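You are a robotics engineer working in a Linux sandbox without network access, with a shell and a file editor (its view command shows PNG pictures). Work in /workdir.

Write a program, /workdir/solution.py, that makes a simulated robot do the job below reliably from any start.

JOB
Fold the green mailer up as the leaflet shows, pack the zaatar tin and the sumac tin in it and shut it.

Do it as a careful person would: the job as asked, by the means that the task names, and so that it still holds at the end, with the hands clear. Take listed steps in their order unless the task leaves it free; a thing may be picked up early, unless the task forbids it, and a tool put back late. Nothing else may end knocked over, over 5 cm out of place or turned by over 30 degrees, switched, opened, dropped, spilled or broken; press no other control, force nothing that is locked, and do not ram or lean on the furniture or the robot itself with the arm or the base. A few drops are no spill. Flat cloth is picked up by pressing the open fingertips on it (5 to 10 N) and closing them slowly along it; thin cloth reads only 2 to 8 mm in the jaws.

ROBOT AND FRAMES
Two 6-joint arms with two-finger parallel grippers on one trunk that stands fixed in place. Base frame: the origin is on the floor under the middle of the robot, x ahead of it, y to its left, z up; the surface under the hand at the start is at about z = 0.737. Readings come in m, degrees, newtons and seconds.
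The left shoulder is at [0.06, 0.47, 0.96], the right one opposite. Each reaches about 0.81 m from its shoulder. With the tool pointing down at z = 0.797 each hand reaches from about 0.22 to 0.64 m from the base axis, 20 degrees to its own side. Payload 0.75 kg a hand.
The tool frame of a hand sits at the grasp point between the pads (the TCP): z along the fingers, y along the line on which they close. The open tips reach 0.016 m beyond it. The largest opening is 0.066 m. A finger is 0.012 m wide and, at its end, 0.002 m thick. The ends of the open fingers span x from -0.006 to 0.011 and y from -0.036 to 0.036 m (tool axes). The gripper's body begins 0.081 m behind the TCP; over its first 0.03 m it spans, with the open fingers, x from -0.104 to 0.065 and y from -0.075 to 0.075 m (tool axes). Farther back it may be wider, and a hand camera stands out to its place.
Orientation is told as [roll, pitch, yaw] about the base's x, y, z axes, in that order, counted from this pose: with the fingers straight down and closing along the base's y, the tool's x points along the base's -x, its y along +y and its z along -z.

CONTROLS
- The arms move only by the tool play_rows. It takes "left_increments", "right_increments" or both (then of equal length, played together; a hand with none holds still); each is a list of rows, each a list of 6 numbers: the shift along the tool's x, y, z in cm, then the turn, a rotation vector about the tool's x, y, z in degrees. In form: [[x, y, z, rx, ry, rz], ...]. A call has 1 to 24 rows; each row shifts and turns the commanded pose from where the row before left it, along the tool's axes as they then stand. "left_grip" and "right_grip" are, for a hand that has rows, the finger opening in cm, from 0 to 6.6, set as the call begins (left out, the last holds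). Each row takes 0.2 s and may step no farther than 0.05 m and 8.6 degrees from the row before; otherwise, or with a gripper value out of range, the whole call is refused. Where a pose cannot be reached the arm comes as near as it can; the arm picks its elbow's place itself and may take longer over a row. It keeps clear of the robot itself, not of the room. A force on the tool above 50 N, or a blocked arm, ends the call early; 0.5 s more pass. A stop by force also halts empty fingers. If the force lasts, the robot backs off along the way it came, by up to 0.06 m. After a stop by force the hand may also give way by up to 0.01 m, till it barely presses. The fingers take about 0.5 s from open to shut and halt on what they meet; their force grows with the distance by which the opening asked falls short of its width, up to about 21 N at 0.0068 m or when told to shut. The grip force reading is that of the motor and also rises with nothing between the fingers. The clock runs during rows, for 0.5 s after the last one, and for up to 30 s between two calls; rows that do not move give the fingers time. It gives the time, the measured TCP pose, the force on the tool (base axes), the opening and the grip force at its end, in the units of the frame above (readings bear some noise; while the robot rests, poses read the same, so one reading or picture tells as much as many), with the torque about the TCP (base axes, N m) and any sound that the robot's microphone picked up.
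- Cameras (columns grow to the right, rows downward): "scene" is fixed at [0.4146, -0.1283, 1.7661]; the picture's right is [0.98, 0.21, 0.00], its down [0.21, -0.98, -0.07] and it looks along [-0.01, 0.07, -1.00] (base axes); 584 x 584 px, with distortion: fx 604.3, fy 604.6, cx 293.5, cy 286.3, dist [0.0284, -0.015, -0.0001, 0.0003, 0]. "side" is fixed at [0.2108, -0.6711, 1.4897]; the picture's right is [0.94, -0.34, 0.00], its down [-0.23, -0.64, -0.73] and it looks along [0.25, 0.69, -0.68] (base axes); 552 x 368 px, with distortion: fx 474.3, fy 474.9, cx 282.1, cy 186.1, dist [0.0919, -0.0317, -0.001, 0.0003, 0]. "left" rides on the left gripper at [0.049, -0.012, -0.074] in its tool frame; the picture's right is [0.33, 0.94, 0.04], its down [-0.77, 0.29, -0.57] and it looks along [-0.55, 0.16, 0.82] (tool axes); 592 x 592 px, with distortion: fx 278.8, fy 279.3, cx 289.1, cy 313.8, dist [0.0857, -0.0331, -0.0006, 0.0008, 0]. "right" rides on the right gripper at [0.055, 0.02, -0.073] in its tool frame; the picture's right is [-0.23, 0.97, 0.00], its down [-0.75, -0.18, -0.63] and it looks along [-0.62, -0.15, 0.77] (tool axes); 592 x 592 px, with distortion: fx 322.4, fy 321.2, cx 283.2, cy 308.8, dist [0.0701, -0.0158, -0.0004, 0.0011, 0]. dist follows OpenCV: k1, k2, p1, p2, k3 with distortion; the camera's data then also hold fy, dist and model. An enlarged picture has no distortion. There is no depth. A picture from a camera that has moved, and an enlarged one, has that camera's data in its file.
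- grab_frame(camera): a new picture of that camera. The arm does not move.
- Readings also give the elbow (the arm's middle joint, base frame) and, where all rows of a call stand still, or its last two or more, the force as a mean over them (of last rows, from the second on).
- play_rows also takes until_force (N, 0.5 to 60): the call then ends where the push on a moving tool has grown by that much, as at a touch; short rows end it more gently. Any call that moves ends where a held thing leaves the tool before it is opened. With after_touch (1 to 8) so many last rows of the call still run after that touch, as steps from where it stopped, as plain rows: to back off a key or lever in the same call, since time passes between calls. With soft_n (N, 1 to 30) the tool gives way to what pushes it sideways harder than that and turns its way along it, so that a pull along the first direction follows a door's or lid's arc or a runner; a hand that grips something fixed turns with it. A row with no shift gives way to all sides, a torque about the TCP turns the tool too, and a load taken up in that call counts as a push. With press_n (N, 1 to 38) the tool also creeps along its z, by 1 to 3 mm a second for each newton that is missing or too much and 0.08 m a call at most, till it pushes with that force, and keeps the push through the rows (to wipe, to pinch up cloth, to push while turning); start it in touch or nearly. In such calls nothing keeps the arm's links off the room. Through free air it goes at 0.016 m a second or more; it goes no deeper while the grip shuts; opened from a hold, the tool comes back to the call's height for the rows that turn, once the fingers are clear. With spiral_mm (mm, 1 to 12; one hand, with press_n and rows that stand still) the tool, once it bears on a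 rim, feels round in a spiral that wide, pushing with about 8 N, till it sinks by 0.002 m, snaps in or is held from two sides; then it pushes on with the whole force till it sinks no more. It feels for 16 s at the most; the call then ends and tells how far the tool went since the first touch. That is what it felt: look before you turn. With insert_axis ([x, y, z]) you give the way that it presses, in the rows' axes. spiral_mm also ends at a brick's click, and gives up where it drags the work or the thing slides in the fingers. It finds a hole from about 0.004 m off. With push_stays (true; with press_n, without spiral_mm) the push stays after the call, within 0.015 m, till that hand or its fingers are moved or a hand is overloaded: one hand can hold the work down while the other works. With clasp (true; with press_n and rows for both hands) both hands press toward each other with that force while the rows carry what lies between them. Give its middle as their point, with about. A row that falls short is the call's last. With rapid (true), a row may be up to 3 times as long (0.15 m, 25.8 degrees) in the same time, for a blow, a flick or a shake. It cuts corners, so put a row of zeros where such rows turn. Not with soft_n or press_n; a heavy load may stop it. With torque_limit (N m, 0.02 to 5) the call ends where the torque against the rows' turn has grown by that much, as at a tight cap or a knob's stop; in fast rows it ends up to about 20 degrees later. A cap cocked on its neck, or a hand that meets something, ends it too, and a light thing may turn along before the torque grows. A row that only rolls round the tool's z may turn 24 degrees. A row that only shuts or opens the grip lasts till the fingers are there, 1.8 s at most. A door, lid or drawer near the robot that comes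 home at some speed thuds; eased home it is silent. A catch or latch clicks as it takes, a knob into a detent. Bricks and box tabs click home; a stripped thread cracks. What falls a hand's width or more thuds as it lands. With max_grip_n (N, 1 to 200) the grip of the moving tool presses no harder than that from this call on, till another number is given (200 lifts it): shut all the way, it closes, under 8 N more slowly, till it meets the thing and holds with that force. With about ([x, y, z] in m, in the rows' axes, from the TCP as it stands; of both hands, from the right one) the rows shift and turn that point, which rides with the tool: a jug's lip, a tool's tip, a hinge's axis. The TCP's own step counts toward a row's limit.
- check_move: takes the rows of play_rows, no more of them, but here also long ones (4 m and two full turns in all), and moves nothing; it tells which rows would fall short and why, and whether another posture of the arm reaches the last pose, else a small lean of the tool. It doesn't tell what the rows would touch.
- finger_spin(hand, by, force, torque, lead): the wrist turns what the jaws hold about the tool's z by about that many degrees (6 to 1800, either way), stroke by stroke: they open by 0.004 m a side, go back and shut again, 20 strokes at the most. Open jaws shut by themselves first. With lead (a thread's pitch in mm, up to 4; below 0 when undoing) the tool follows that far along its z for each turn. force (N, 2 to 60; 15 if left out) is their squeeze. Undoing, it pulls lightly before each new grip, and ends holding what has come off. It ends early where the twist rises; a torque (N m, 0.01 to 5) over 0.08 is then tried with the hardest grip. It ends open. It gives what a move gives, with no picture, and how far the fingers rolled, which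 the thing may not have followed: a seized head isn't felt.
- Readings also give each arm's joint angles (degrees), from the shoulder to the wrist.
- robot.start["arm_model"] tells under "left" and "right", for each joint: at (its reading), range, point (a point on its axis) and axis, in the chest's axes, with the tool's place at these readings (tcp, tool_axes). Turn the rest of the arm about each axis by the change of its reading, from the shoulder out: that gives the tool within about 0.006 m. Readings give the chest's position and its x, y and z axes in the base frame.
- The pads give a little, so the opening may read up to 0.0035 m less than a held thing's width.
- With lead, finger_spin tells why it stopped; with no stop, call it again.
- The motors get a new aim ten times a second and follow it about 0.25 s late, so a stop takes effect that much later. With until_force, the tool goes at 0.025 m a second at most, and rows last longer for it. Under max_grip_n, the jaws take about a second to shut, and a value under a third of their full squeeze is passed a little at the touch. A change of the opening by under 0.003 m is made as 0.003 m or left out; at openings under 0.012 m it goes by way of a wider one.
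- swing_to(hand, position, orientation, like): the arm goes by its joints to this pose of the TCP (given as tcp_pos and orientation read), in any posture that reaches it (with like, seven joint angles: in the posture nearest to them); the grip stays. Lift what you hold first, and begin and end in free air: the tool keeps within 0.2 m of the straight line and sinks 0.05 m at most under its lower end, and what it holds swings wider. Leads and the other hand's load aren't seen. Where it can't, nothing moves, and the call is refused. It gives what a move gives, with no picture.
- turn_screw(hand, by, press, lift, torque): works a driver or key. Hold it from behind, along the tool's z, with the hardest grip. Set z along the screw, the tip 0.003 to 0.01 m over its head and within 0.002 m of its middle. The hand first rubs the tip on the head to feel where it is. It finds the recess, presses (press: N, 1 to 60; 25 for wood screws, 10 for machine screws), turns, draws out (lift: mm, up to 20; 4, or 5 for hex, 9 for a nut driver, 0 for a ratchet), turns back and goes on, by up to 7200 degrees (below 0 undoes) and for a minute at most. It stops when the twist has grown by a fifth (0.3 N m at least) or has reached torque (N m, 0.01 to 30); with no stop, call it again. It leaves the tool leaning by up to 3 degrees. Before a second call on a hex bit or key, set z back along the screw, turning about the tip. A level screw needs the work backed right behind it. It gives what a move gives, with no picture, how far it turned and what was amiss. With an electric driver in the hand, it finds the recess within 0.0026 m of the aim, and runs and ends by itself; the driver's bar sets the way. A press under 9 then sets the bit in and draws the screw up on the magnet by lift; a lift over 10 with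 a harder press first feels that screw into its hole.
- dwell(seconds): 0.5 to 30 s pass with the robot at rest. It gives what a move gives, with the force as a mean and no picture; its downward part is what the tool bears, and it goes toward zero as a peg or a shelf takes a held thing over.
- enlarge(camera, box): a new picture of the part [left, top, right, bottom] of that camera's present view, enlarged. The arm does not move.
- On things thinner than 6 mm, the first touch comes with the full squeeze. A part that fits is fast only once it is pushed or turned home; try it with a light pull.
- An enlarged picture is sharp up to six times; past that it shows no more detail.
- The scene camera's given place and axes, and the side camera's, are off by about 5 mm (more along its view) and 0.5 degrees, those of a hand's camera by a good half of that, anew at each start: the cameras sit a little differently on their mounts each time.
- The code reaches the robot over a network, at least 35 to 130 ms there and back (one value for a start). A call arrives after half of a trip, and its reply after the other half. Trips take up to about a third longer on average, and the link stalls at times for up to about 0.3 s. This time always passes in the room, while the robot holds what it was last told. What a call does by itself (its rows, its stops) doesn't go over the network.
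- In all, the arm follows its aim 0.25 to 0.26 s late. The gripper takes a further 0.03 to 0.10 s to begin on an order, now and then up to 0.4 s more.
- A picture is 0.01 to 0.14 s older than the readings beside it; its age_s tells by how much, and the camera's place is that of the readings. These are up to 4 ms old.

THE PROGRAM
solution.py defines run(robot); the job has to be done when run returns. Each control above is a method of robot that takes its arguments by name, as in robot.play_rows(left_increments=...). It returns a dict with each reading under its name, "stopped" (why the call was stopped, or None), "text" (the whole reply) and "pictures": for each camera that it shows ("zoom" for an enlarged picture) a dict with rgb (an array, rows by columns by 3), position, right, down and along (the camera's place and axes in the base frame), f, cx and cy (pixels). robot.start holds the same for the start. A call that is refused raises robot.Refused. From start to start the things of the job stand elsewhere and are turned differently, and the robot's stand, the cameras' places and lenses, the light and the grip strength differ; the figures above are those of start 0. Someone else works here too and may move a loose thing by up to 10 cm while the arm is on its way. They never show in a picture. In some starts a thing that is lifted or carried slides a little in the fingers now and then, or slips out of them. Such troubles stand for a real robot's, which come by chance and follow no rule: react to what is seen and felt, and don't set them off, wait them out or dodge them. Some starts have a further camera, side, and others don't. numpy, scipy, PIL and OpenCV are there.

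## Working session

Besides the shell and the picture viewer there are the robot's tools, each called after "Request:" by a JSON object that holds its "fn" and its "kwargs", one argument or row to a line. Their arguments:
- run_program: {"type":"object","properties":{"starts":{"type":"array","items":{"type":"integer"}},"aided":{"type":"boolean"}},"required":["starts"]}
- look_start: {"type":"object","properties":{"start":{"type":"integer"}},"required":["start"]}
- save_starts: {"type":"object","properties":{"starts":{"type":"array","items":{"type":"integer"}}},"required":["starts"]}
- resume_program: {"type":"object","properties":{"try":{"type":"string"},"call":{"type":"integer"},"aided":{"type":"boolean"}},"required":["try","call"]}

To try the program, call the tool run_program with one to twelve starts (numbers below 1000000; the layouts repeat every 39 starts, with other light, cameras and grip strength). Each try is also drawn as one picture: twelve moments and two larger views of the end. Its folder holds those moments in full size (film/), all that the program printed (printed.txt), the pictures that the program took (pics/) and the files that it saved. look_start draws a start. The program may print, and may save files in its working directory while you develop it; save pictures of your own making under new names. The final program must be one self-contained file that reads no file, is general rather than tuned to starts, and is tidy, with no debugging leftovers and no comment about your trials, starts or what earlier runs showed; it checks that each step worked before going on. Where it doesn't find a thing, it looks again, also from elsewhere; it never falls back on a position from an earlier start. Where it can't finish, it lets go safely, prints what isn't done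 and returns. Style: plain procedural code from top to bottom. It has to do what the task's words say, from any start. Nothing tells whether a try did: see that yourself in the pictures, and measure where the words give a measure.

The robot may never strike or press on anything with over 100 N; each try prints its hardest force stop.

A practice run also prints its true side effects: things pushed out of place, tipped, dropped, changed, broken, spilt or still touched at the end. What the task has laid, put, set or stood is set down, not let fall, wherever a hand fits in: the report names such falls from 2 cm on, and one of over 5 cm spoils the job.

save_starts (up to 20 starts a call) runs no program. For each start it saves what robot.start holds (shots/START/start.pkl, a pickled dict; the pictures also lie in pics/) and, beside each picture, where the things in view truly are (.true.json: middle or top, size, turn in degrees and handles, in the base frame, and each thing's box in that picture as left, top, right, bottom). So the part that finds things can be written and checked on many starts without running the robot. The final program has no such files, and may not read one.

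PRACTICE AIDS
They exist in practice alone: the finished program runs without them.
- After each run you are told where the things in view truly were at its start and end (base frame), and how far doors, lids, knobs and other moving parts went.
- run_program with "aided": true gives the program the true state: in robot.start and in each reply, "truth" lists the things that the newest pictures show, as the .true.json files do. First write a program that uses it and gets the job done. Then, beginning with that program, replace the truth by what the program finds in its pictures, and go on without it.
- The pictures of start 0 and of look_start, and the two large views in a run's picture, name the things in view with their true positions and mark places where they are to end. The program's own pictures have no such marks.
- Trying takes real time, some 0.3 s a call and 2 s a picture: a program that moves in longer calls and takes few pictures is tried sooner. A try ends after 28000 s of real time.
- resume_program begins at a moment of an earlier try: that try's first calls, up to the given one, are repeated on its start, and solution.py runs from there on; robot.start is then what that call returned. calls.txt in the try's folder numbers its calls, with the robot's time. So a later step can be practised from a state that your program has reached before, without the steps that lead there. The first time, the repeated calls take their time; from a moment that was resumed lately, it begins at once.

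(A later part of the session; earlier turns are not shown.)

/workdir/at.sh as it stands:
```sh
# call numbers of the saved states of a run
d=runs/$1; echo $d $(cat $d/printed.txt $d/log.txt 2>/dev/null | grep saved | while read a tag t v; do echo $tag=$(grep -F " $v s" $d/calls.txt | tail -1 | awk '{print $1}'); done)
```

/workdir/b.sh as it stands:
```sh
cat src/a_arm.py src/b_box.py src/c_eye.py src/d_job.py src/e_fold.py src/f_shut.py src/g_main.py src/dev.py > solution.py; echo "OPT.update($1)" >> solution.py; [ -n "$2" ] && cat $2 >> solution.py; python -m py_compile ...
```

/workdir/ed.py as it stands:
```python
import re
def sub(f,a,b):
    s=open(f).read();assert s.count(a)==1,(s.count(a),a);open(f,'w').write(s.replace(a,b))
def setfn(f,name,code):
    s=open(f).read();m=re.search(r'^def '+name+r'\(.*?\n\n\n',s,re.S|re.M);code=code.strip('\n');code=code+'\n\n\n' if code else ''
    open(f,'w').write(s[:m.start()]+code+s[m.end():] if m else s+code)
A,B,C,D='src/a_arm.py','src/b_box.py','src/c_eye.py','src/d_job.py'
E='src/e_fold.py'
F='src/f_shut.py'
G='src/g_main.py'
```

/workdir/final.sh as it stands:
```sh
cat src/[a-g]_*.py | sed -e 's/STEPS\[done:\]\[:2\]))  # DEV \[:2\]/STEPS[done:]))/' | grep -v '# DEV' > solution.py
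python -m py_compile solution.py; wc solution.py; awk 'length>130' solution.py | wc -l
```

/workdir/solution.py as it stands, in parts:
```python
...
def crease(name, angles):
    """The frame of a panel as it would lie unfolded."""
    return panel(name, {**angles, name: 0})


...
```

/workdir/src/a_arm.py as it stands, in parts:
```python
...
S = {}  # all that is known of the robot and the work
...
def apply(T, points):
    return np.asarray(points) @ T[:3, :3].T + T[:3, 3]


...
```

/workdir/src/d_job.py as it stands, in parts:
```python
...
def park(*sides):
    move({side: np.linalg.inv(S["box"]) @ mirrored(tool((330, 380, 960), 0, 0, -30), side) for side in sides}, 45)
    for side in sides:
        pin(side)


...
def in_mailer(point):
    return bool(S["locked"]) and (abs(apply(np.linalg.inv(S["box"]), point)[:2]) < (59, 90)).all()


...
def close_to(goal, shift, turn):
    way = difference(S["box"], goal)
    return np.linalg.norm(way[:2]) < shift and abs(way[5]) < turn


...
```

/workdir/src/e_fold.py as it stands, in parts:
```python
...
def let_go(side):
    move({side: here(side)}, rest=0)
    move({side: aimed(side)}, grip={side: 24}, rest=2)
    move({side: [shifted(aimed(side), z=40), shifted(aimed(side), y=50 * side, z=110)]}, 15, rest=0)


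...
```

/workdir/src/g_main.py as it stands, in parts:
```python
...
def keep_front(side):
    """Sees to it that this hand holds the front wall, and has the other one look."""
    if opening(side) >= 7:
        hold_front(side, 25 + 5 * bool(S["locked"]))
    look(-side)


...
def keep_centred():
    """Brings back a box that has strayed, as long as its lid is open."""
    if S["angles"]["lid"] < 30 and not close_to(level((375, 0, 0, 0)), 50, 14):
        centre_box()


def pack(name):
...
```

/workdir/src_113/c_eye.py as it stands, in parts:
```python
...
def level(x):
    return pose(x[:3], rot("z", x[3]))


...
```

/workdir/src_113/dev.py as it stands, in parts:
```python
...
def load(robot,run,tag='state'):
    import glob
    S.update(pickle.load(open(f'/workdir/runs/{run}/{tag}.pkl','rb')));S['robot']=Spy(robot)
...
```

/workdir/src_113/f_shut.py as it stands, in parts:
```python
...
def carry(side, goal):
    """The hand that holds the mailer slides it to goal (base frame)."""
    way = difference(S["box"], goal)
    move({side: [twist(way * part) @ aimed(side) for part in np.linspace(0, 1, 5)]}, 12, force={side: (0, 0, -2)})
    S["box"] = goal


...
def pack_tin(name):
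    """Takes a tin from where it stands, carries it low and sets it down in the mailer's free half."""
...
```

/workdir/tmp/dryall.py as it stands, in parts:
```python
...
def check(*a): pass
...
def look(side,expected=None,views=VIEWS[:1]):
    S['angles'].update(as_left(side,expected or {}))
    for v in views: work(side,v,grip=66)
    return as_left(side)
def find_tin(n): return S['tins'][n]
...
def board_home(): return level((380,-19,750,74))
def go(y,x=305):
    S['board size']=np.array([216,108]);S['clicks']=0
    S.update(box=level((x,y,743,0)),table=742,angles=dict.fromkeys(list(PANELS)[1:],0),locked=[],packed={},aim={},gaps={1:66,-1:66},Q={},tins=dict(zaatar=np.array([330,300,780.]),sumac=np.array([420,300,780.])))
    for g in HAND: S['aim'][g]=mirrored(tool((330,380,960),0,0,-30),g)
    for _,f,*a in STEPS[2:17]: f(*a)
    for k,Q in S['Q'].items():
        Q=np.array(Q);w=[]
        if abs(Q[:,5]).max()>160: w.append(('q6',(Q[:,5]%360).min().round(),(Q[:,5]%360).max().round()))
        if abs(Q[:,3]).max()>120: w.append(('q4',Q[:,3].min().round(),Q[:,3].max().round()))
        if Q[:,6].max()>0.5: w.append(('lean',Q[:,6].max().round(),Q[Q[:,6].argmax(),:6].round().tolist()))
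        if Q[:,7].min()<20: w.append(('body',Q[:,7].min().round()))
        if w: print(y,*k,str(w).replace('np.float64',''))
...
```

```bash
cd /workdir && cat > tmp/e.py <<'E'
from ed import *
setfn(G,'centre_box','''def packing_place():
    """Straight ahead, or so far to the right that a hand has room between the left wing and the tins on the board."""
    room = [top[1] - 245 for top in S["tins"].values() if top[1] > S["box"][1, 3] + 110]
    return level((375, max(min([0, *room]), -80), S["box"][2, 3], 0))


def centre_box():
    keep_front(-1)
    carry(-1, packing_place())
    let_go(-1)
    look(-1)
    park(-1)
''')
setfn(G,'keep_centred','''def keep_centred():
    """Brings back a box that is off its place, as long as its lid is open."""
    if S["angles"]["lid"] < 30 and not close_to(packing_place(), 40, 14):
        park(1)
        centre_box()
        look(1)
''')
setfn(G,'pack','''def pack(name):
    look(1)
    if not in_mailer(find_tin(name)):
        keep_centred()
        pack_tin(name)
    look(1)
    check(in_mailer(S["tins"][name]), f"the {name} tin stands beside the mailer")
    S["packed"][name] = apply(np.linalg.inv(S["box"]), S["tins"][name])
''')
E
PYTHONPATH=. python tmp/e.py; sed -e 's/\[330,300,780.\]/[350,TY+40,780.]/; s/\[420,300,780.\]/[450,TY,780.]/; s/^def go(y,x=305):/def go(y,x=305):\n    TY=y+275/' tmp/dryall.py > tmp/dry3.py; python tmp/dry3.py -60 -95 -120 | grep -E "pack|centre|fold_lid|close_lid|aside"; python3 - <<'E'
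import pickle,glob,numpy as np
o=[]
for n in (12,13,14):
  B=np.array([np.r_[S['box'][:2,3]-(375,0),np.degrees(np.arctan2(S['box'][1,0],S['box'][0,0]))] for S in (pickle.load(open(f,'rb')) for f in sorted(glob.glob(f'/workdir/runs/1*/s{n}.pkl')))])
  print(n,len(B),np.sort(np.hypot(*B.T[:2]))[-6:].round(),np.sort(abs(B[:,2]))[-5:].round())
E
```

```text
-60 fold_lid bend_tuck R [('q4', (117.0), (137.0))]
-60 push_box_aside push_box_aside L [('lean', (11.0), [-60.0, 79.0, 11.0, -14.0, 68.0, -147.0])]
-95 pack pack_tin L [('lean', (9.0), [-65.0, 76.0, 11.0, 14.0, 87.0, 114.0])]
-95 pack set_tin_down L [('lean', (9.0), [-65.0, 78.0, 11.0, 14.0, 84.0, 114.0])]
-95 fold_lid bend_tuck R [('q4', (123.0), (141.0))]
-95 push_box_aside push_box_aside L [('lean', (11.0), [-60.0, 79.0, 11.0, -14.0, 68.0, -147.0])]
-120 pack pack_tin L [('lean', (12.0), [-66.0, 76.0, 11.0, 14.0, 87.0, 114.0])]
-120 pack set_tin_down L [('lean', (13.0), [-66.0, 78.0, 11.0, 14.0, 84.0, 114.0])]
-120 fold_lid bend_tuck R [('q4', (123.0), (141.0))]
-120 push_box_aside push_box_aside L [('lean', (11.0), [-60.0, 79.0, 11.0, -14.0, 68.0, -147.0])]
12 25 [ 9.  9.  9.  9. 10. 12.] [2. 3. 3. 4. 6.]
13 24 [7. 7. 8. 8. 8. 9.] [1. 2. 2. 3. 3.]
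14 25 [ 7.  7.  8. 12. 12. 14.] [2. 3. 3. 4. 4.]
```

```bash
cd /workdir && cat > tmp/e.py <<'E'
from ed import *
sub(G,'top[1] - 245 for','top[1] - 230 for')
sub(G,'*room]), -80)','*room]), -60)')
E
PYTHONPATH=. python tmp/e.py; python tmp/dry3.py -75 -95 -120 | grep -E "pack|centre"; sh at.sh runs/116_start304 | tr '\n' ';'; sh b.sh "run='116_start304',first=11"
```

```text
-95 pack pack_tin L [('lean', (5.0), [-65.0, 76.0, 11.0, 14.0, 87.0, 115.0])]
-95 pack set_tin_down L [('lean', (5.0), [-65.0, 78.0, 11.0, 14.0, 84.0, 115.0])]
-120 pack pack_tin L [('lean', (7.0), [-65.0, 76.0, 11.0, 14.0, 87.0, 115.0])]
-120 pack set_tin_down L [('lean', (8.0), [-65.0, 78.0, 11.0, 14.0, 85.0, 115.0])]
runs/runs/116_start304;
```

```bash
cd /workdir && cat at.sh; sh at.sh 116_start304 | tr '\n' ';'
```

```text
# call numbers of the saved states of a run
d=runs/$1; echo $d $(cat $d/printed.txt $d/log.txt 2>/dev/null | grep saved | while read a tag t v; do echo $tag=$(grep -F " $v s" $d/calls.txt | tail -1 | awk '{print $1}'); done)
runs/116_start304 s1=159 s2=224 s3=331 s4=386 s5=469 s6=500 s7=564 s8=610 s9=721 s10=779 s11=842 s12=861;
```

Request:
{"fn": "resume_program", "kwargs": {
  "try": "116_start304",
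  "call": 842,
  "aided": true
}}

```text
start 304: the program ran to its end; ended at 1407 s after 289 calls; force stops 0; side effects: none; picture: runs/117_start304/film.png
truly, at the start (base frame, m): green mailer middle [0.277, -0.259, 0.751], turned -91.0 degrees; zaatar tin middle [0.427, -0.012, 0.773], turned -162.0 degrees; green mailer inside top [0.281, -0.259, 0.753], turned -91.0 degrees; sumac tin middle [0.329, 0.06, 0.773], turned 98.0 degrees; narrow beech board middle [0.372, 0.028, 0.754], turned -104.0 degrees; green mailer left inner wall middle [0.282, -0.076, 0.751], turned to 0.0 degrees (shut 90.0, open 0.0); green mailer right back ear middle [0.359, -0.377, 0.751], turned to 0.0 degrees (shut 90.0, open 0.0); green mailer left wall top middle [0.281, -0.107, 0.751], turned to 0.0 degrees (shut 90.0, open 0.0); green mailer right lid wing middle [0.447, -0.365, 0.751], turned to 0.0 degrees (shut 90.0, open 0.0); green mailer right outer wall middle [0.274, -0.379, 0.751], turned to -0.0 degrees (shut 90.0, open 0.0); green mailer left back ear middle [0.365, -0.145, 0.751], turned to 0.0 degrees (shut 90.0, open 0.0); green mailer right wall top middle [0.273, -0.41, 0.751], turned to 0.0 degrees (shut 90.0, open 0.0); green mailer left outer wall middle [0.28, -0.138, 0.751], turned to -0.0 degrees (shut 90.0, open 0.0); green mailer right inner wall middle [0.272, -0.441, 0.751], turned to 0.0 degrees (shut 90.0, open 0.0); green mailer back wall middle [0.364, -0.261, 0.751], turned to -0.0 degrees (shut 90.0, open 0.0); green mailer lid middle [0.448, -0.263, 0.751], turned to -0.0 degrees (shut 90.0, open 0.0)
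truly, at the end (base frame, m): green mailer middle [0.36, -0.19, 0.751], turned -92.0 degrees; zaatar tin middle [0.362, -0.235, 0.766], turned 130.0 degrees; green mailer inside top [0.364, -0.19, 0.753], turned -92.0 degrees; sumac tin middle [0.371, -0.137, 0.766], turned 34.0 degrees; green mailer right wall top middle [0.357, -0.28, 0.807], turned to 84.5 degrees (shut 90.0, open 0.0); green mailer right outer wall middle [0.357, -0.283, 0.779], turned to 89.5 degrees (shut 90.0, open 0.0); green mailer right lid wing middle [0.357, -0.272, 0.784], turned to 88.8 degrees (shut 90.0, open 0.0); green mailer right front ear middle [0.324, -0.279, 0.778], turned to 89.5 degrees (shut 90.0, open 0.0); green mailer right inner wall middle [0.358, -0.276, 0.78], turned to 94.7 degrees (shut 90.0, open 0.0); green mailer right back ear middle [0.39, -0.281, 0.777], turned to 89.5 degrees (shut 90.0, open 0.0); green mailer lid middle [0.36, -0.19, 0.804], turned to 91.0 degrees (shut 90.0, open 0.0); green mailer tuck flap middle [0.304, -0.188, 0.778], turned to 88.6 degrees (shut 90.0, open 0.0); green mailer front wall middle [0.301, -0.188, 0.778], turned to 89.3 degrees (shut 90.0, open 0.0); green mailer back wall middle [0.418, -0.191, 0.779], turned to 91.2 degrees (shut 90.0, open 0.0); green mailer left wall top middle [0.362, -0.1, 0.806], turned to 87.9 degrees (shut 90.0, open 0.0); green mailer left lid wing middle [0.362, -0.107, 0.784], turned to 88.8 degrees (shut 90.0, open 0.0)
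truly, parts that move: green mailer left inner wall turns from 90 (shut) to 0 (open) degrees: 0 at the start, 0 to 110.5 on the way, 91.4 at the end; green mailer right back ear turns from 90 (shut) to 0 (open) degrees: 0 at the start, -1.4 to 166.9 on the way, 89.5 at the end; green mailer left wall top turns from 90 (shut) to 0 (open) degrees: 0 at the start, -0.3 to 93.3 on the way, 87.9 at the end; green mailer right lid wing turns from 90 (shut) to 0 (open) degrees: 0 at the start, -0.5 to 99.1 on the way, 88.8 at the end; green mailer right outer wall turns from 90 (shut) to 0 (open) degrees: -0 at the start, -0 to 90.5 on the way, 89.5 at the end; green mailer left back ear turns from 90 (shut) to 0 (open) degrees: 0 at the start, -1.4 to 161.5 on the way, 89.5 at the end; green mailer right wall top turns from 90 (shut) to 0 (open) degrees: 0 at the start, -0.2 to 87.2 on the way, 84.5 at the end; green mailer left outer wall turns from 90 (shut) to 0 (open) degrees: -0 at the start, -0.1 to 90.5 on the way, 89.5 at the end
```

```bash
cd /workdir; ls runs | tail -3; cat runs/117_start304/printed.txt; head -40 runs/117_start304/log.txt | cut -c1-170; grep -n "def packing_place" -A34 src/g_main.py
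```

```text
116_start303
116_start304
117_start304
L37 topR=90/85 innerR=90/95 39
L38 topR=90/85 innerR=90/95 ERR[ 0.8 -4.8  0. ]t0 [0, 6, -1] 24
saved s12 t 1019.1
L39 topR=90/85 [1, -4, 0] 27
tin zaatar 60 [ 0.  -1.5  0. ]
above Le[0,-1,-1]F[0,3,2] box[-4,6,-1,0,0] front=90 back=89 outerL=90 topL=88 innerL=91 fearL=90 bearL=90 outerR=90 topR=85 innerR=95 fearR=90 bearR=90 wingR=1
at Le[1,-2,0]F[1,-2,2] 
('grip', 53.6) Le[1,-2,0]F[3,-3,-4] 
('over', 53.6) Le[-3,-3,1]F[-4,8,1] 
('down', 53.6) Le[-5,-3,3]F[-6,13,1] 
set [-9.  -6.5  0. ]
L40 topR=90/85 innerR=90/95 [-1, -4, 1] 36
saved s13 t 1062.3
L41 topR=90/85 33
L42 topR=90/85 innerR=90/95 41
L43 topR=90/85 innerR=90/95 ERR[-0.5 -5.7  0.7]t0 [0, 4, -1] 90
L44 topR=90/85 [0, -4, 1] 28
tin sumac 60 [ 0.  -1.5  0. ]
above Le[1,-2,0]F[0,-1,3] box[-5,6,-1,0,0]
at Le[0,-2,0]F[0,-1,2] 
('grip', 54.0) Le[1,-2,0]F[5,-5,0] 
('over', 54.0) Le[2,-2,1]F[-4,7,1] 
('down', 54.0) Le[0,0,0]F[-3,6,12] 
set [ 0.5 -1.5  0. ]
L45 topR=90/85 34
saved s14 t 1143.8
L46 topR=90/85 innerR=90/95 ERR[-0.7 -5.6  0.7]t0 [0, 4, -1] 49
L47 topR=90/85 innerR=90/95 [0, -4, 1] 27
('pinch', 2.0, 2.0) Le[1,-3,1]F[6,-5,0] Re[1,0,0]F[-1,-1,4] box[-3,5,-1,0,0] wingR=-0
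(46, 98) Le[0,-2,1]F[3,-4,1] Re[-5,2,-1]F[-6,-7,1] box[-3,4,-1,1,0] lid=1 wingL=45 wingR=97
fork Le[-1,-1,-2]F[-6,9,-1] Re[-4,2,-1]F[-3,-2,8] box[-3,3,-1,1,0] wingL=98 wingR=99
36 Le[0,-4,0]F[2,0,2] Re[-8,-4,-8]F[2,2,8] box[-1,-1,0,-2,1] lid=38 wingL=92 wingR=97
open Le[-3,-2,-2]F[7,-6,0] Re[0,1,2]F[0,0,-4] box[-1,-3,-1,-1,0] back=91 lid=51 wingL=88 wingR=88
down Le[-1,-1,-3]F[2,-4,6] box[-2,-2,-1,-1,0] lid=68
L48 lid=51 wingL=78/88 topR=90/84 wingR=90 ERR[-0.7 -6.2  1.2]t0 75
twisted Le[4,2,-3]F[-4,5,3] Re[-2,2,2]F[-4,-3,3] box[-2,3,1,1,1] lid=50 tuck=98
deep Le[1,1,-4]F[1,-3,5] box[-7,2,-1,1,0] lid=75 tuck=51
L49 lid=52 tuck=50 wingL=78/88 topR=90/84 innerR=90/95 ERR[-0.7 -5.4  0.5]t0 57
L50 lid=52 tuck=49 wingL=79/88 topR=90/84 innerR=90/95 [-1, -4, 0] 115
saved s15 t 1260.1
120:def packing_place():
121-    """Straight ahead, or so far to the right that a hand has room between the left wing and the tins on the board."""
122-    room = [top[1] - 230 for top in S["tins"].values() if top[1] > S["box"][1, 3] + 110]
123-    return level((375, max(min([0, *room]), -60), S["box"][2, 3], 0))
124-
125-
126-def centre_box():
127-    keep_front(-1)
128-    carry(-1, packing_place())
129-    let_go(-1)
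130-    look(-1)
131-    park(-1)
132-
133-
134-def keep_centred():
135-    """Brings back a box that is off its place, as long as its lid is open."""
136-    if S["angles"]["lid"] < 30 and not close_to(packing_place(), 40, 14):
137-        park(1)
138-        centre_box()
139-        look(1)
140-
141-
142-def pack(name):
143-    look(1)
144-    if not in_mailer(find_tin(name)):
145-        keep_centred()
146-        pack_tin(name)
147-    look(1)
148-    check(in_mailer(S["tins"][name]), f"the {name} tin stands beside the mailer")
149-    S["packed"][name] = apply(np.linalg.inv(S["box"]), S["tins"][name])
150-
151-
152-def fold_lid():
153-    keep_centred()
154-    look(-1)
```

```bash
cd /workdir && sh final.sh && awk 'length>125{print NR": "length}' solution.py; grep -n "DEV\|pickle\|open(" solution.py; python -m pyflakes solution.py 2>&1 | head; diff solution_113.py solution.py
```

```text
 1832 11701 87311 solution.py
0
1287: 126
python3.13: No module named pyflakes
121c121,123
<     return np.r_[waist, lift, dip + 90 - lift, wrist.as_euler("XYX", degrees=True)]
---
>     q = np.r_[waist, lift, dip + 90 - lift, wrist.as_euler("XYX", degrees=True)]
>     q[5] -= 360 * (side < 0 and q[5] > 165)  # the right wrist works near its lower end, so such a pose lies just past that
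>     return q
1274c1276
<     def over(y, z, rise=68):  # leaning, so that the outer finger meets the wall below its crease
---
>     def over(y, z, rise):
1285,1287c1287,1293
<     work(side, [over(120 + out, 135), over(110 + 2 * out, 100)], 35, 44, rest=0)
<     work(side, [over(106 + 2 * out, 74 + out), over(98 + out, low + 1), over(78, low - 2), over(54, 53, 78)], 7,
<          force=np.linspace((0, 0, -1), (0, -3, -2), 4), rest=0)
---
>     for rise in range(68, 79):  # leaning as far as the wrist allows, so that the outer finger meets the wall below its crease
>         if 0 < side * inverse(side, S["box"] @ mirrored(over(98, low, rise), side))[5] < 172:
>             break
>     places = ((120 + out, 135), (110 + 2 * out, 100), (106 + 2 * out, 74 + out), (98 + out, low + 1), (78, low - 2))
>     path = [over(y, z, rise) for y, z in places] + [over(54, 53, 78)]
>     work(side, path[:2], 35, 44, rest=0)
>     work(side, path[2:], 7, force=np.linspace((0, 0, -1), (0, -3, -2), 4), rest=0)
1666a1673,1678
> def packing_place():
>     """Straight ahead, or so far to the right that a hand has room between the left wing and the tins on the board."""
>     room = [top[1] - 230 for top in S["tins"].values() if top[1] > S["box"][1, 3] + 110]
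>     return level((375, max(min([0, *room]), -60), S["box"][2, 3], 0))
> 
> 
1669c1681
<     carry(-1, level((375, 0, S["box"][2, 3], 0)))
---
>     carry(-1, packing_place())
1676,1677c1688,1690
<     """Brings back a box that has strayed, as long as its lid is open."""
<     if S["angles"]["lid"] < 30 and not close_to(level((375, 0, 0, 0)), 50, 14):
---
>     """Brings back a box that is off its place, as long as its lid is open."""
>     if S["angles"]["lid"] < 30 and not close_to(packing_place(), 40, 14):
>         park(1)
1678a1692
>         look(1)
1682d1695
<     keep_centred()
1684a1698
>         keep_centred()
```

```bash
cd /workdir && cat > tmp/e.py <<'E'
from ed import *
sub(E,'''    for rise in range(68, 79):  # leaning as far as the wrist allows, so that the outer finger meets the wall below its crease
''','''    # The hand leans as far as its wrist allows, so that the outer finger meets the wall below its crease.
    for rise in range(68, 79):
''')
E
PYTHONPATH=. python tmp/e.py; sh final.sh && awk 'length>125{print NR": "length}' solution.py; cp solution.py solution_118.py; cp -r src src_118
```

```text
 1833 11703 87322 solution.py
0
```

Request:
{"fn": "run_program", "kwargs": {
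  "starts": [306,312,313,314,317,319,323,326,329,333,335,336]
}}

```text
start 306: the program ran to its end; ended at 1112 s after 1006 calls; force stops 0; side effects: tin board was pushed out of place; picture: runs/118_start306/film.png
truly, at the start (base frame, m): green mailer middle [0.305, -0.34, 0.747], turned -100.0 degrees; zaatar tin middle [0.368, 0.038, 0.771], turned 174.0 degrees; green mailer inside top [0.309, -0.341, 0.748], turned -100.0 degrees; sumac tin middle [0.367, -0.05, 0.771], turned -137.0 degrees; narrow beech board middle [0.377, -0.019, 0.751], turned 164.0 degrees; green mailer back wall middle [0.39, -0.355, 0.747], turned to -0.0 degrees (shut 90.0, open 0.0); green mailer front wall middle [0.22, -0.325, 0.747], turned to 0.0 degrees (shut 90.0, open 0.0); green mailer left inner wall middle [0.337, -0.161, 0.747], turned to 0.0 degrees (shut 90.0, open 0.0); green mailer right outer wall middle [0.284, -0.459, 0.747], turned to -0.0 degrees (shut 90.0, open 0.0); green mailer right back ear middle [0.368, -0.469, 0.747], turned to 0.0 degrees (shut 90.0, open 0.0); green mailer right front ear middle [0.201, -0.439, 0.747], turned to -0.0 degrees (shut 90.0, open 0.0); green mailer right wall top middle [0.278, -0.49, 0.747], turned to 0.0 degrees (shut 90.0, open 0.0); green mailer left wall top middle [0.332, -0.191, 0.747], turned to 0.0 degrees (shut 90.0, open 0.0); green mailer left outer wall middle [0.326, -0.221, 0.747], turned to -0.0 degrees (shut 90.0, open 0.0); green mailer right inner wall middle [0.273, -0.519, 0.747], turned to 0.0 degrees (shut 90.0, open 0.0); green mailer left back ear middle [0.409, -0.241, 0.747], turned to 0.0 degrees (shut 90.0, open 0.0)
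truly, at the end (base frame, m): green mailer middle [0.376, 0.003, 0.747], turned -91.0 degrees; zaatar tin middle [0.4, 0.307, 0.771], turned 136.0 degrees; green mailer inside top [0.38, 0.003, 0.748], turned -91.0 degrees; sumac tin middle [0.369, 0.222, 0.771], turned -135.0 degrees; green mailer right lid wing middle [0.434, -0.099, 0.861], turned to 1.3 degrees (shut 90.0, open 0.0); green mailer right wall top middle [0.375, -0.087, 0.802], turned to 86.3 degrees (shut 90.0, open 0.0); green mailer right outer wall middle [0.375, -0.09, 0.775], turned to 89.5 degrees (shut 90.0, open 0.0); green mailer right front ear middle [0.342, -0.086, 0.773], turned to 89.5 degrees (shut 90.0, open 0.0); green mailer right inner wall middle [0.375, -0.083, 0.775], turned to 92.9 degrees (shut 90.0, open 0.0); green mailer right back ear middle [0.408, -0.087, 0.773], turned to 89.5 degrees (shut 90.0, open 0.0); green mailer tuck flap middle [0.436, 0.003, 0.941], turned to 0.0 degrees (shut 90.0, open 0.0); green mailer lid middle [0.436, 0.003, 0.859], turned to 0.2 degrees (shut 90.0, open 0.0); green mailer front wall middle [0.317, 0.004, 0.774], turned to 89.9 degrees (shut 90.0, open 0.0); narrow beech board middle [0.378, 0.254, 0.751], turned 165.0 degrees; green mailer back wall middle [0.435, 0.003, 0.775], turned to 89.4 degrees (shut 90.0, open 0.0); green mailer left lid wing middle [0.437, 0.105, 0.861], turned to -0.0 degrees (shut 90.0, open 0.0)
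truly, parts that move: green mailer back wall turns from 90 (shut) to 0 (open) degrees: -0 at the start, -0 to 92.3 on the way, 89.4 at the end; green mailer front wall turns from 90 (shut) to 0 (open) degrees: 0 at the start, 0 to 90.2 on the way, 89.9 at the end; green mailer left inner wall turns from 90 (shut) to 0 (open) degrees: 0 at the start, 0 to 108.9 on the way, 90.1 at the end; green mailer right outer wall turns from 90 (shut) to 0 (open) degrees: -0 at the start, -0 to 92.2 on the way, 89.5 at the end; green mailer right back ear turns from 90 (shut) to 0 (open) degrees: 0 at the start, -1.4 to 168.3 on the way, 89.5 at the end; green mailer right front ear turns from 90 (shut) to 0 (open) degrees: -0 at the start, -0 to 172 on the way, 89.5 at the end; green mailer right wall top turns from 90 (shut) to 0 (open) degrees: 0 at the start, -0.1 to 87.6 on the way, 86.3 at the end; green mailer left wall top turns from 90 (shut) to 0 (open) degrees: 0 at the start, -0.4 to 92.6 on the way, 89.2 at the end
Beginning the step anew: the tin slipped out of the fingers.
Beginning the step anew: left hand would fall short: row 13 (row 13: the arm would meet the other arm; short by 0.013 m and 0.0 degrees; no clear posture reaches the last pose from here; it does with the tool turned by [0.0, -15.0, 0.0] degrees about the base axes).
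Stopped: the zaatar tin has been moved. Not done: packing the zaatar tin, packing the sumac tin, folding the wings and the tuck flap, shutting the lid, pushing the mailer off the board's place, putting the board back

start 312: the program ran to its end; ended at 1272 s after 1054 calls; force stops 0; side effects: none; picture: runs/118_start312/film.png
truly, at the start (base frame, m): green mailer middle [0.394, -0.146, 0.738], turned -92.0 degrees; zaatar tin middle [0.451, 0.133, 0.761], turned -29.0 degrees; green mailer inside top [0.398, -0.146, 0.74], turned -92.0 degrees; sumac tin middle [0.351, 0.147, 0.761], turned 118.0 degrees; narrow beech board middle [0.412, 0.132, 0.741], turned -78.0 degrees; green mailer left inner wall middle [0.401, 0.036, 0.738], turned to 0.0 degrees (shut 90.0, open 0.0); green mailer left wall top middle [0.4, 0.006, 0.738], turned to 0.0 degrees (shut 90.0, open 0.0); green mailer left front ear middle [0.313, -0.027, 0.738], turned to -0.0 degrees (shut 90.0, open 0.0); green mailer left outer wall middle [0.398, -0.025, 0.738], turned to -0.0 degrees (shut 90.0, open 0.0); green mailer front wall middle [0.308, -0.143, 0.738], turned to 0.0 degrees (shut 90.0, open 0.0); green mailer right front ear middle [0.304, -0.259, 0.738], turned to -0.0 degrees (shut 90.0, open 0.0); green mailer right outer wall middle [0.389, -0.267, 0.738], turned to -0.0 degrees (shut 90.0, open 0.0); green mailer left back ear middle [0.483, -0.034, 0.738], turned to 0.0 degrees (shut 90.0, open 0.0); green mailer right wall top middle [0.388, -0.298, 0.738], turned to 0.0 degrees (shut 90.0, open 0.0); green mailer back wall middle [0.481, -0.149, 0.738], turned to -0.0 degrees (shut 90.0, open 0.0); green mailer right inner wall middle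 [0.387, -0.328, 0.738], turned to 0.0 degrees (shut 90.0, open 0.0)
truly, at the end (base frame, m): green mailer middle [0.372, -0.075, 0.738], turned -93.0 degrees; zaatar tin middle [0.379, -0.107, 0.754], turned -92.0 degrees; green mailer inside top [0.376, -0.075, 0.74], turned -93.0 degrees; sumac tin middle [0.383, -0.028, 0.754], turned 52.0 degrees; green mailer right wall top middle [0.368, -0.165, 0.793], turned to 88.9 degrees (shut 90.0, open 0.0); green mailer right outer wall middle [0.367, -0.168, 0.766], turned to 89.5 degrees (shut 90.0, open 0.0); green mailer right front ear middle [0.334, -0.163, 0.765], turned to 89.5 degrees (shut 90.0, open 0.0); green mailer right lid wing middle [0.368, -0.157, 0.771], turned to 88.8 degrees (shut 90.0, open 0.0); green mailer right inner wall middle [0.368, -0.161, 0.766], turned to 90.3 degrees (shut 90.0, open 0.0); green mailer right back ear middle [0.4, -0.166, 0.764], turned to 89.5 degrees (shut 90.0, open 0.0); narrow beech board middle [0.413, 0.134, 0.741], turned -78.0 degrees; green mailer lid middle [0.372, -0.075, 0.791], turned to 91.0 degrees (shut 90.0, open 0.0); green mailer front wall middle [0.312, -0.072, 0.765], turned to 89.2 degrees (shut 90.0, open 0.0); green mailer tuck flap middle [0.315, -0.072, 0.765], turned to 88.6 degrees (shut 90.0, open 0.0); green mailer back wall middle [0.43, -0.077, 0.766], turned to 91.3 degrees (shut 90.0, open 0.0); green mailer left wall top middle [0.376, 0.016, 0.793], turned to 93.3 degrees (shut 90.0, open 0.0)
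truly, parts that move: green mailer left inner wall turns from 90 (shut) to 0 (open) degrees: 0 at the start, 0 to 109.5 on the way, 86 at the end; green mailer left wall top turns from 90 (shut) to 0 (open) degrees: 0 at the start, -0.3 to 94.1 on the way, 93.3 at the end; green mailer left front ear turns from 90 (shut) to 0 (open) degrees: -0 at the start, -0 to 172 on the way, 89.5 at the end; green mailer left outer wall turns from 90 (shut) to 0 (open) degrees: -0 at the start, -2.1 to 90.5 on the way, 89.5 at the end; green mailer front wall turns from 90 (shut) to 0 (open) degrees: 0 at the start, 0 to 90.2 on the way, 89.2 at the end; green mailer right front ear turns from 90 (shut) to 0 (open) degrees: -0 at the start, -0 to 172 on the way, 89.5 at the end; green mailer right outer wall turns from 90 (shut) to 0 (open) degrees: -0 at the start, -0.3 to 92.2 on the way, 89.5 at the end; green mailer left back ear turns from 90 (shut) to 0 (open) degrees: 0 at the start, -1.6 to 164.2 on the way, 89.5 at the end

start 313: the program ran to its end; ended at 1137 s after 1016 calls; force stops 0; side effects: none; picture: runs/118_start313/film.png
truly, at the start (base frame, m): green mailer middle [0.263, -0.118, 0.745], turned -92.0 degrees; zaatar tin middle [0.398, 0.187, 0.768], turned 45.0 degrees; green mailer inside top [0.267, -0.119, 0.746], turned -92.0 degrees; sumac tin middle [0.328, 0.2, 0.768], turned 21.0 degrees; green mailer back wall middle [0.35, -0.121, 0.745], turned to -0.0 degrees (shut 90.0, open 0.0); green mailer lid middle [0.435, -0.123, 0.745], turned to -0.0 degrees (shut 90.0, open 0.0); green mailer right lid wing middle [0.433, -0.225, 0.745], turned to 0.0 degrees (shut 90.0, open 0.0); green mailer right back ear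 middle [0.345, -0.237, 0.745], turned to 0.0 degrees (shut 90.0, open 0.0); green mailer tuck flap middle [0.516, -0.125, 0.745], turned to -0.0 degrees (shut 90.0, open 0.0); green mailer left lid wing middle [0.439, -0.021, 0.745], turned to 0.0 degrees (shut 90.0, open 0.0); green mailer right outer wall middle [0.26, -0.239, 0.745], turned to -0.0 degrees (shut 90.0, open 0.0); green mailer left back ear middle [0.351, -0.005, 0.745], turned to 0.0 degrees (shut 90.0, open 0.0); green mailer right wall top middle [0.259, -0.27, 0.745], turned to 0.0 degrees (shut 90.0, open 0.0); green mailer right inner wall middle [0.258, -0.301, 0.745], turned to 0.0 degrees (shut 90.0, open 0.0); green mailer left outer wall middle [0.266, 0.003, 0.745], turned to -0.0 degrees (shut 90.0, open 0.0); green mailer front wall middle [0.177, -0.116, 0.745], turned to -0.0 degrees (shut 90.0, open 0.0)
truly, at the end (base frame, m): green mailer middle [0.383, -0.035, 0.745], turned -94.0 degrees; zaatar tin middle [0.387, -0.07, 0.761], turned 20.0 degrees; green mailer inside top [0.387, -0.035, 0.746], turned -94.0 degrees; sumac tin middle [0.393, 0.004, 0.761], turned -44.0 degrees; narrow beech board middle [0.36, 0.205, 0.749], turned -118.0 degrees; green mailer right wall top middle [0.377, -0.125, 0.801], turned to 81.6 degrees (shut 90.0, open 0.0); green mailer right outer wall middle [0.377, -0.128, 0.773], turned to 89.5 degrees (shut 90.0, open 0.0); green mailer right front ear middle [0.344, -0.123, 0.772], turned to 89.5 degrees (shut 90.0, open 0.0); green mailer right inner wall middle [0.378, -0.121, 0.774], turned to 97.6 degrees (shut 90.0, open 0.0); green mailer right lid wing middle [0.377, -0.117, 0.778], turned to 88.9 degrees (shut 90.0, open 0.0); green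 mailer right back ear middle [0.41, -0.127, 0.771], turned to 89.5 degrees (shut 90.0, open 0.0); green mailer left wall top middle [0.389, 0.055, 0.8], turned to 88.2 degrees (shut 90.0, open 0.0); green mailer left front ear middle [0.356, 0.057, 0.772], turned to 89.5 degrees (shut 90.0, open 0.0); green mailer left outer wall middle [0.389, 0.058, 0.773], turned to 89.5 degrees (shut 90.0, open 0.0); green mailer lid middle [0.383, -0.035, 0.798], turned to 91.0 degrees (shut 90.0, open 0.0); green mailer left inner wall middle [0.389, 0.051, 0.773], turned to 91.0 degrees (shut 90.0, open 0.0)
truly, parts that move: green mailer back wall turns from 90 (shut) to 0 (open) degrees: -0 at the start, -0 to 92.3 on the way, 91.3 at the end; green mailer lid turns from 90 (shut) to 0 (open) degrees: -0 at the start, -0.7 to 91 on the way, 91 at the end; green mailer right lid wing turns from 90 (shut) to 0 (open) degrees: 0 at the start, 0 to 100.2 on the way, 88.9 at the end; green mailer right back ear turns from 90 (shut) to 0 (open) degrees: 0 at the start, -1.4 to 167.8 on the way, 89.5 at the end; green mailer tuck flap turns from 90 (shut) to 0 (open) degrees: -0 at the start, -1.5 to 123.6 on the way, 88.5 at the end; green mailer left lid wing turns from 90 (shut) to 0 (open) degrees: 0 at the start, -0.7 to 102.6 on the way, 88.8 at the end; green mailer right outer wall turns from 90 (shut) to 0 (open) degrees: -0 at the start, -0 to 92.1 on the way, 89.5 at the end; green mailer left back ear turns from 90 (shut) to 0 (open) degrees: 0 at the start, -1.2 to 161 on the way, 89.5 at the end

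start 314: the program ran to its end; ended at 146 s after 194 calls; force stops 3, the hardest at 53 N; side effects: tin board was pushed out of place; picture: runs/118_start314/film.png
truly, at the start (base frame, m): green mailer middle [0.238, -0.083, 0.74], turned -77.0 degrees; zaatar tin middle [0.281, 0.164, 0.762], turned 154.0 degrees; green mailer inside top [0.242, -0.082, 0.741], turned -77.0 degrees; sumac tin middle [0.377, 0.149, 0.762], turned 38.0 degrees; green mailer back wall middle [0.323, -0.063, 0.74], turned to -0.0 degrees (shut 90.0, open 0.0); green mailer right back ear middle [0.347, -0.176, 0.74], turned to 0.0 degrees (shut 90.0, open 0.0); green mailer lid middle [0.405, -0.044, 0.74], turned to -0.0 degrees (shut 90.0, open 0.0); green mailer right lid wing middle [0.43, -0.143, 0.74], turned to 0.0 degrees (shut 90.0, open 0.0); green mailer right outer wall middle [0.265, -0.2, 0.74], turned to -0.0 degrees (shut 90.0, open 0.0); narrow beech board middle [0.324, 0.178, 0.744], turned -97.0 degrees; green mailer right wall top middle [0.272, -0.231, 0.74], turned to 0.0 degrees (shut 90.0, open 0.0); green mailer right inner wall middle [0.279, -0.26, 0.74], turned to 0.0 degrees (shut 90.0, open 0.0); green mailer left back ear middle [0.295, 0.05, 0.74], turned to 0.0 degrees (shut 90.0, open 0.0); green mailer front wall middle [0.154, -0.102, 0.74], turned to 0.0 degrees (shut 90.0, open 0.0); green mailer tuck flap middle [0.484, -0.026, 0.74], turned to -0.0 degrees (shut 90.0, open 0.0); green mailer left lid wing middle [0.384, 0.056, 0.74], turned to 0.0 degrees (shut 90.0, open 0.0)
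truly, at the end (base frame, m): green mailer middle [0.246, -0.071, 0.74], turned -73.0 degrees; zaatar tin middle [0.286, 0.263, 0.762], turned 152.0 degrees; green mailer inside top [0.249, -0.069, 0.742], turned -73.0 degrees; sumac tin middle [0.384, 0.243, 0.762], turned 36.0 degrees; green mailer right inner wall middle [0.3, -0.244, 0.74], turned to 0.2 degrees (shut 90.0, open 0.0); green mailer right wall top middle [0.291, -0.215, 0.74], turned to -0.0 degrees (shut 90.0, open 0.0); green mailer left back ear middle [0.292, 0.066, 0.74], turned to 0.9 degrees (shut 90.0, open 0.0); green mailer right outer wall middle [0.282, -0.186, 0.74], turned to -0.0 degrees (shut 90.0, open 0.0); green mailer left lid wing middle [0.38, 0.079, 0.74], turned to 0.0 degrees (shut 90.0, open 0.0); green mailer right front ear middle [0.199, -0.207, 0.741], turned to 1.3 degrees (shut 90.0, open 0.0); green mailer right back ear middle [0.361, -0.156, 0.741], turned to 1.3 degrees (shut 90.0, open 0.0); green mailer left wall top middle [0.2, 0.074, 0.741], turned to -0.3 degrees (shut 90.0, open 0.0); green mailer left outer wall middle [0.209, 0.045, 0.74], turned to 0.8 degrees (shut 90.0, open 0.0); green mailer left inner wall middle [0.191, 0.103, 0.741], turned to -0.2 degrees (shut 90.0, open 0.0); green mailer back wall middle [0.328, -0.045, 0.74], turned to -0.0 degrees (shut 90.0, open 0.0); green mailer lid middle [0.409, -0.019, 0.74], turned to 0.0 degrees (shut 90.0, open 0.0)
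truly, parts that move: green mailer back wall turns from 90 (shut) to 0 (open) degrees: -0 at the start, -0.1 to -0 on the way, -0 at the end; green mailer right back ear turns from 90 (shut) to 0 (open) degrees: 0 at the start, 0 to 1.3 on the way, 1.3 at the end; green mailer lid turns from 90 (shut) to 0 (open) degrees: -0 at the start, -0 to 0.1 on the way, 0 at the end; green mailer right lid wing turns from 90 (shut) to 0 (open) degrees: 0 at the start, 0 to 0.2 on the way, 0.2 at the end; green mailer right outer wall turns from 90 (shut) to 0 (open) degrees: -0 at the start, -0.3 to -0 on the way, -0 at the end; green mailer right wall top turns from 90 (shut) to 0 (open) degrees: 0 at the start, -0.1 to 0.3 on the way, -0 at the end; green mailer right inner wall turns from 90 (shut) to 0 (open) degrees: 0 at the start, 0 to 0.2 on the way, 0.2 at the end; green mailer left back ear turns from 90 (shut) to 0 (open) degrees: 0 at the start, 0 to 1.2 on the way, 0.9 at the end
Beginning the step anew: stopped in row 2 (left hand): the force on the tool passed its limit at 50 N (the readings are from after the stop); the commanded pose is now the measured one.
Beginning the step anew: stopped in row 3 (left hand): the force on the tool passed its limit at 50 N (the readings are from after the stop); the commanded pose is now the measured one.
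Stopped: stopped in row 2 (left hand): the force on the tool passed its limit at 53 N (the readings are from after the stop); the commanded pose is now the measured one. Not done: making room for the blank, truing the arms, lifting the back wall, creasing the back wall, raising the front wall, folding the left ears, folding the right ears, raising the right side wall, locking the right side wall, raising the left side wall, locking the left side wall, bringing the box to the middle, packing the zaatar tin, packing the sumac tin, folding the wings and the tuck flap, shutting the lid, pushing the mailer off the board's place, putting the board back

start 317: the program ran to its end; ended at 1241 s after 1114 calls; force stops 0; side effects: none; picture: runs/118_start317/film.png
truly, at the start (base frame, m): green mailer middle [0.318, -0.14, 0.739], turned -99.0 degrees; zaatar tin middle [0.408, 0.142, 0.762], turned -111.0 degrees; green mailer inside top [0.322, -0.14, 0.741], turned -99.0 degrees; sumac tin middle [0.508, 0.14, 0.762], turned -85.0 degrees; narrow beech board middle [0.474, 0.146, 0.743], turned -106.0 degrees; green mailer left inner wall middle [0.347, 0.04, 0.739], turned to 0.0 degrees (shut 90.0, open 0.0); green mailer left wall top middle [0.342, 0.011, 0.739], turned to 0.0 degrees (shut 90.0, open 0.0); green mailer back wall middle [0.404, -0.153, 0.739], turned to -0.0 degrees (shut 90.0, open 0.0); green mailer right back ear middle [0.384, -0.267, 0.739], turned to 0.0 degrees (shut 90.0, open 0.0); green mailer left outer wall middle [0.337, -0.02, 0.739], turned to -0.0 degrees (shut 90.0, open 0.0); green mailer right outer wall middle [0.299, -0.259, 0.739], turned to -0.0 degrees (shut 90.0, open 0.0); green mailer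 lid middle [0.488, -0.166, 0.739], turned to -0.0 degrees (shut 90.0, open 0.0); green mailer left back ear middle [0.42, -0.038, 0.739], turned to 0.0 degrees (shut 90.0, open 0.0); green mailer right lid wing middle [0.473, -0.267, 0.739], turned to 0.0 degrees (shut 90.0, open 0.0); green mailer right wall top middle [0.295, -0.29, 0.739], turned to 0.0 degrees (shut 90.0, open 0.0); green mailer left front ear middle [0.252, -0.012, 0.739], turned to -0.0 degrees (shut 90.0, open 0.0)
truly, at the end (base frame, m): green mailer middle [0.37, -0.075, 0.739], turned -93.0 degrees; zaatar tin middle [0.382, -0.114, 0.756], turned -174.0 degrees; sumac tin middle [0.38, -0.03, 0.756], turned -150.0 degrees; green mailer right wall top middle [0.366, -0.165, 0.795], turned to 87.2 degrees (shut 90.0, open 0.0); green mailer right outer wall middle [0.366, -0.168, 0.767], turned to 89.5 degrees (shut 90.0, open 0.0); green mailer right front ear middle [0.333, -0.163, 0.766], turned to 89.5 degrees (shut 90.0, open 0.0); green mailer right inner wall middle [0.366, -0.161, 0.768], turned to 92.0 degrees (shut 90.0, open 0.0); green mailer right lid wing middle [0.366, -0.157, 0.772], turned to 88.8 degrees (shut 90.0, open 0.0); green mailer lid middle [0.371, -0.075, 0.792], turned to 91.5 degrees (shut 90.0, open 0.0); narrow beech board middle [0.466, 0.145, 0.743], turned -110.0 degrees; green mailer front wall middle [0.311, -0.072, 0.767], turned to 89.3 degrees (shut 90.0, open 0.0); green mailer tuck flap middle [0.314, -0.072, 0.766], turned to 88.0 degrees (shut 90.0, open 0.0); green mailer back wall middle [0.429, -0.077, 0.767], turned to 90.8 degrees (shut 90.0, open 0.0); green mailer left wall top middle [0.375, 0.015, 0.794], turned to 92.8 degrees (shut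 90.0, open 0.0); green mailer left outer wall middle [0.375, 0.019, 0.767], turned to 89.5 degrees (shut 90.0, open 0.0); green mailer left front ear middle [0.341, 0.017, 0.766], turned to 89.5 degrees (shut 90.0, open 0.0)
truly, parts that move: green mailer left inner wall turns from 90 (shut) to 0 (open) degrees: 0 at the start, 0 to 108.6 on the way, 86.5 at the end; green mailer left wall top turns from 90 (shut) to 0 (open) degrees: 0 at the start, -0.2 to 94.1 on the way, 92.8 at the end; green mailer back wall turns from 90 (shut) to 0 (open) degrees: -0 at the start, -0 to 92.3 on the way, 90.8 at the end; green mailer right back ear turns from 90 (shut) to 0 (open) degrees: 0 at the start, -1.3 to 170.6 on the way, 89.5 at the end; green mailer left outer wall turns from 90 (shut) to 0 (open) degrees: -0 at the start, -0.5 to 90.5 on the way, 89.5 at the end; green mailer right outer wall turns from 90 (shut) to 0 (open) degrees: -0 at the start, -0 to 91.1 on the way, 89.5 at the end; green mailer lid turns from 90 (shut) to 0 (open) degrees: -0 at the start, -1.9 to 91.5 on the way, 91.5 at the end; green mailer left back ear turns from 90 (shut) to 0 (open) degrees: 0 at the start, -1.6 to 168.2 on the way, 89.5 at the end

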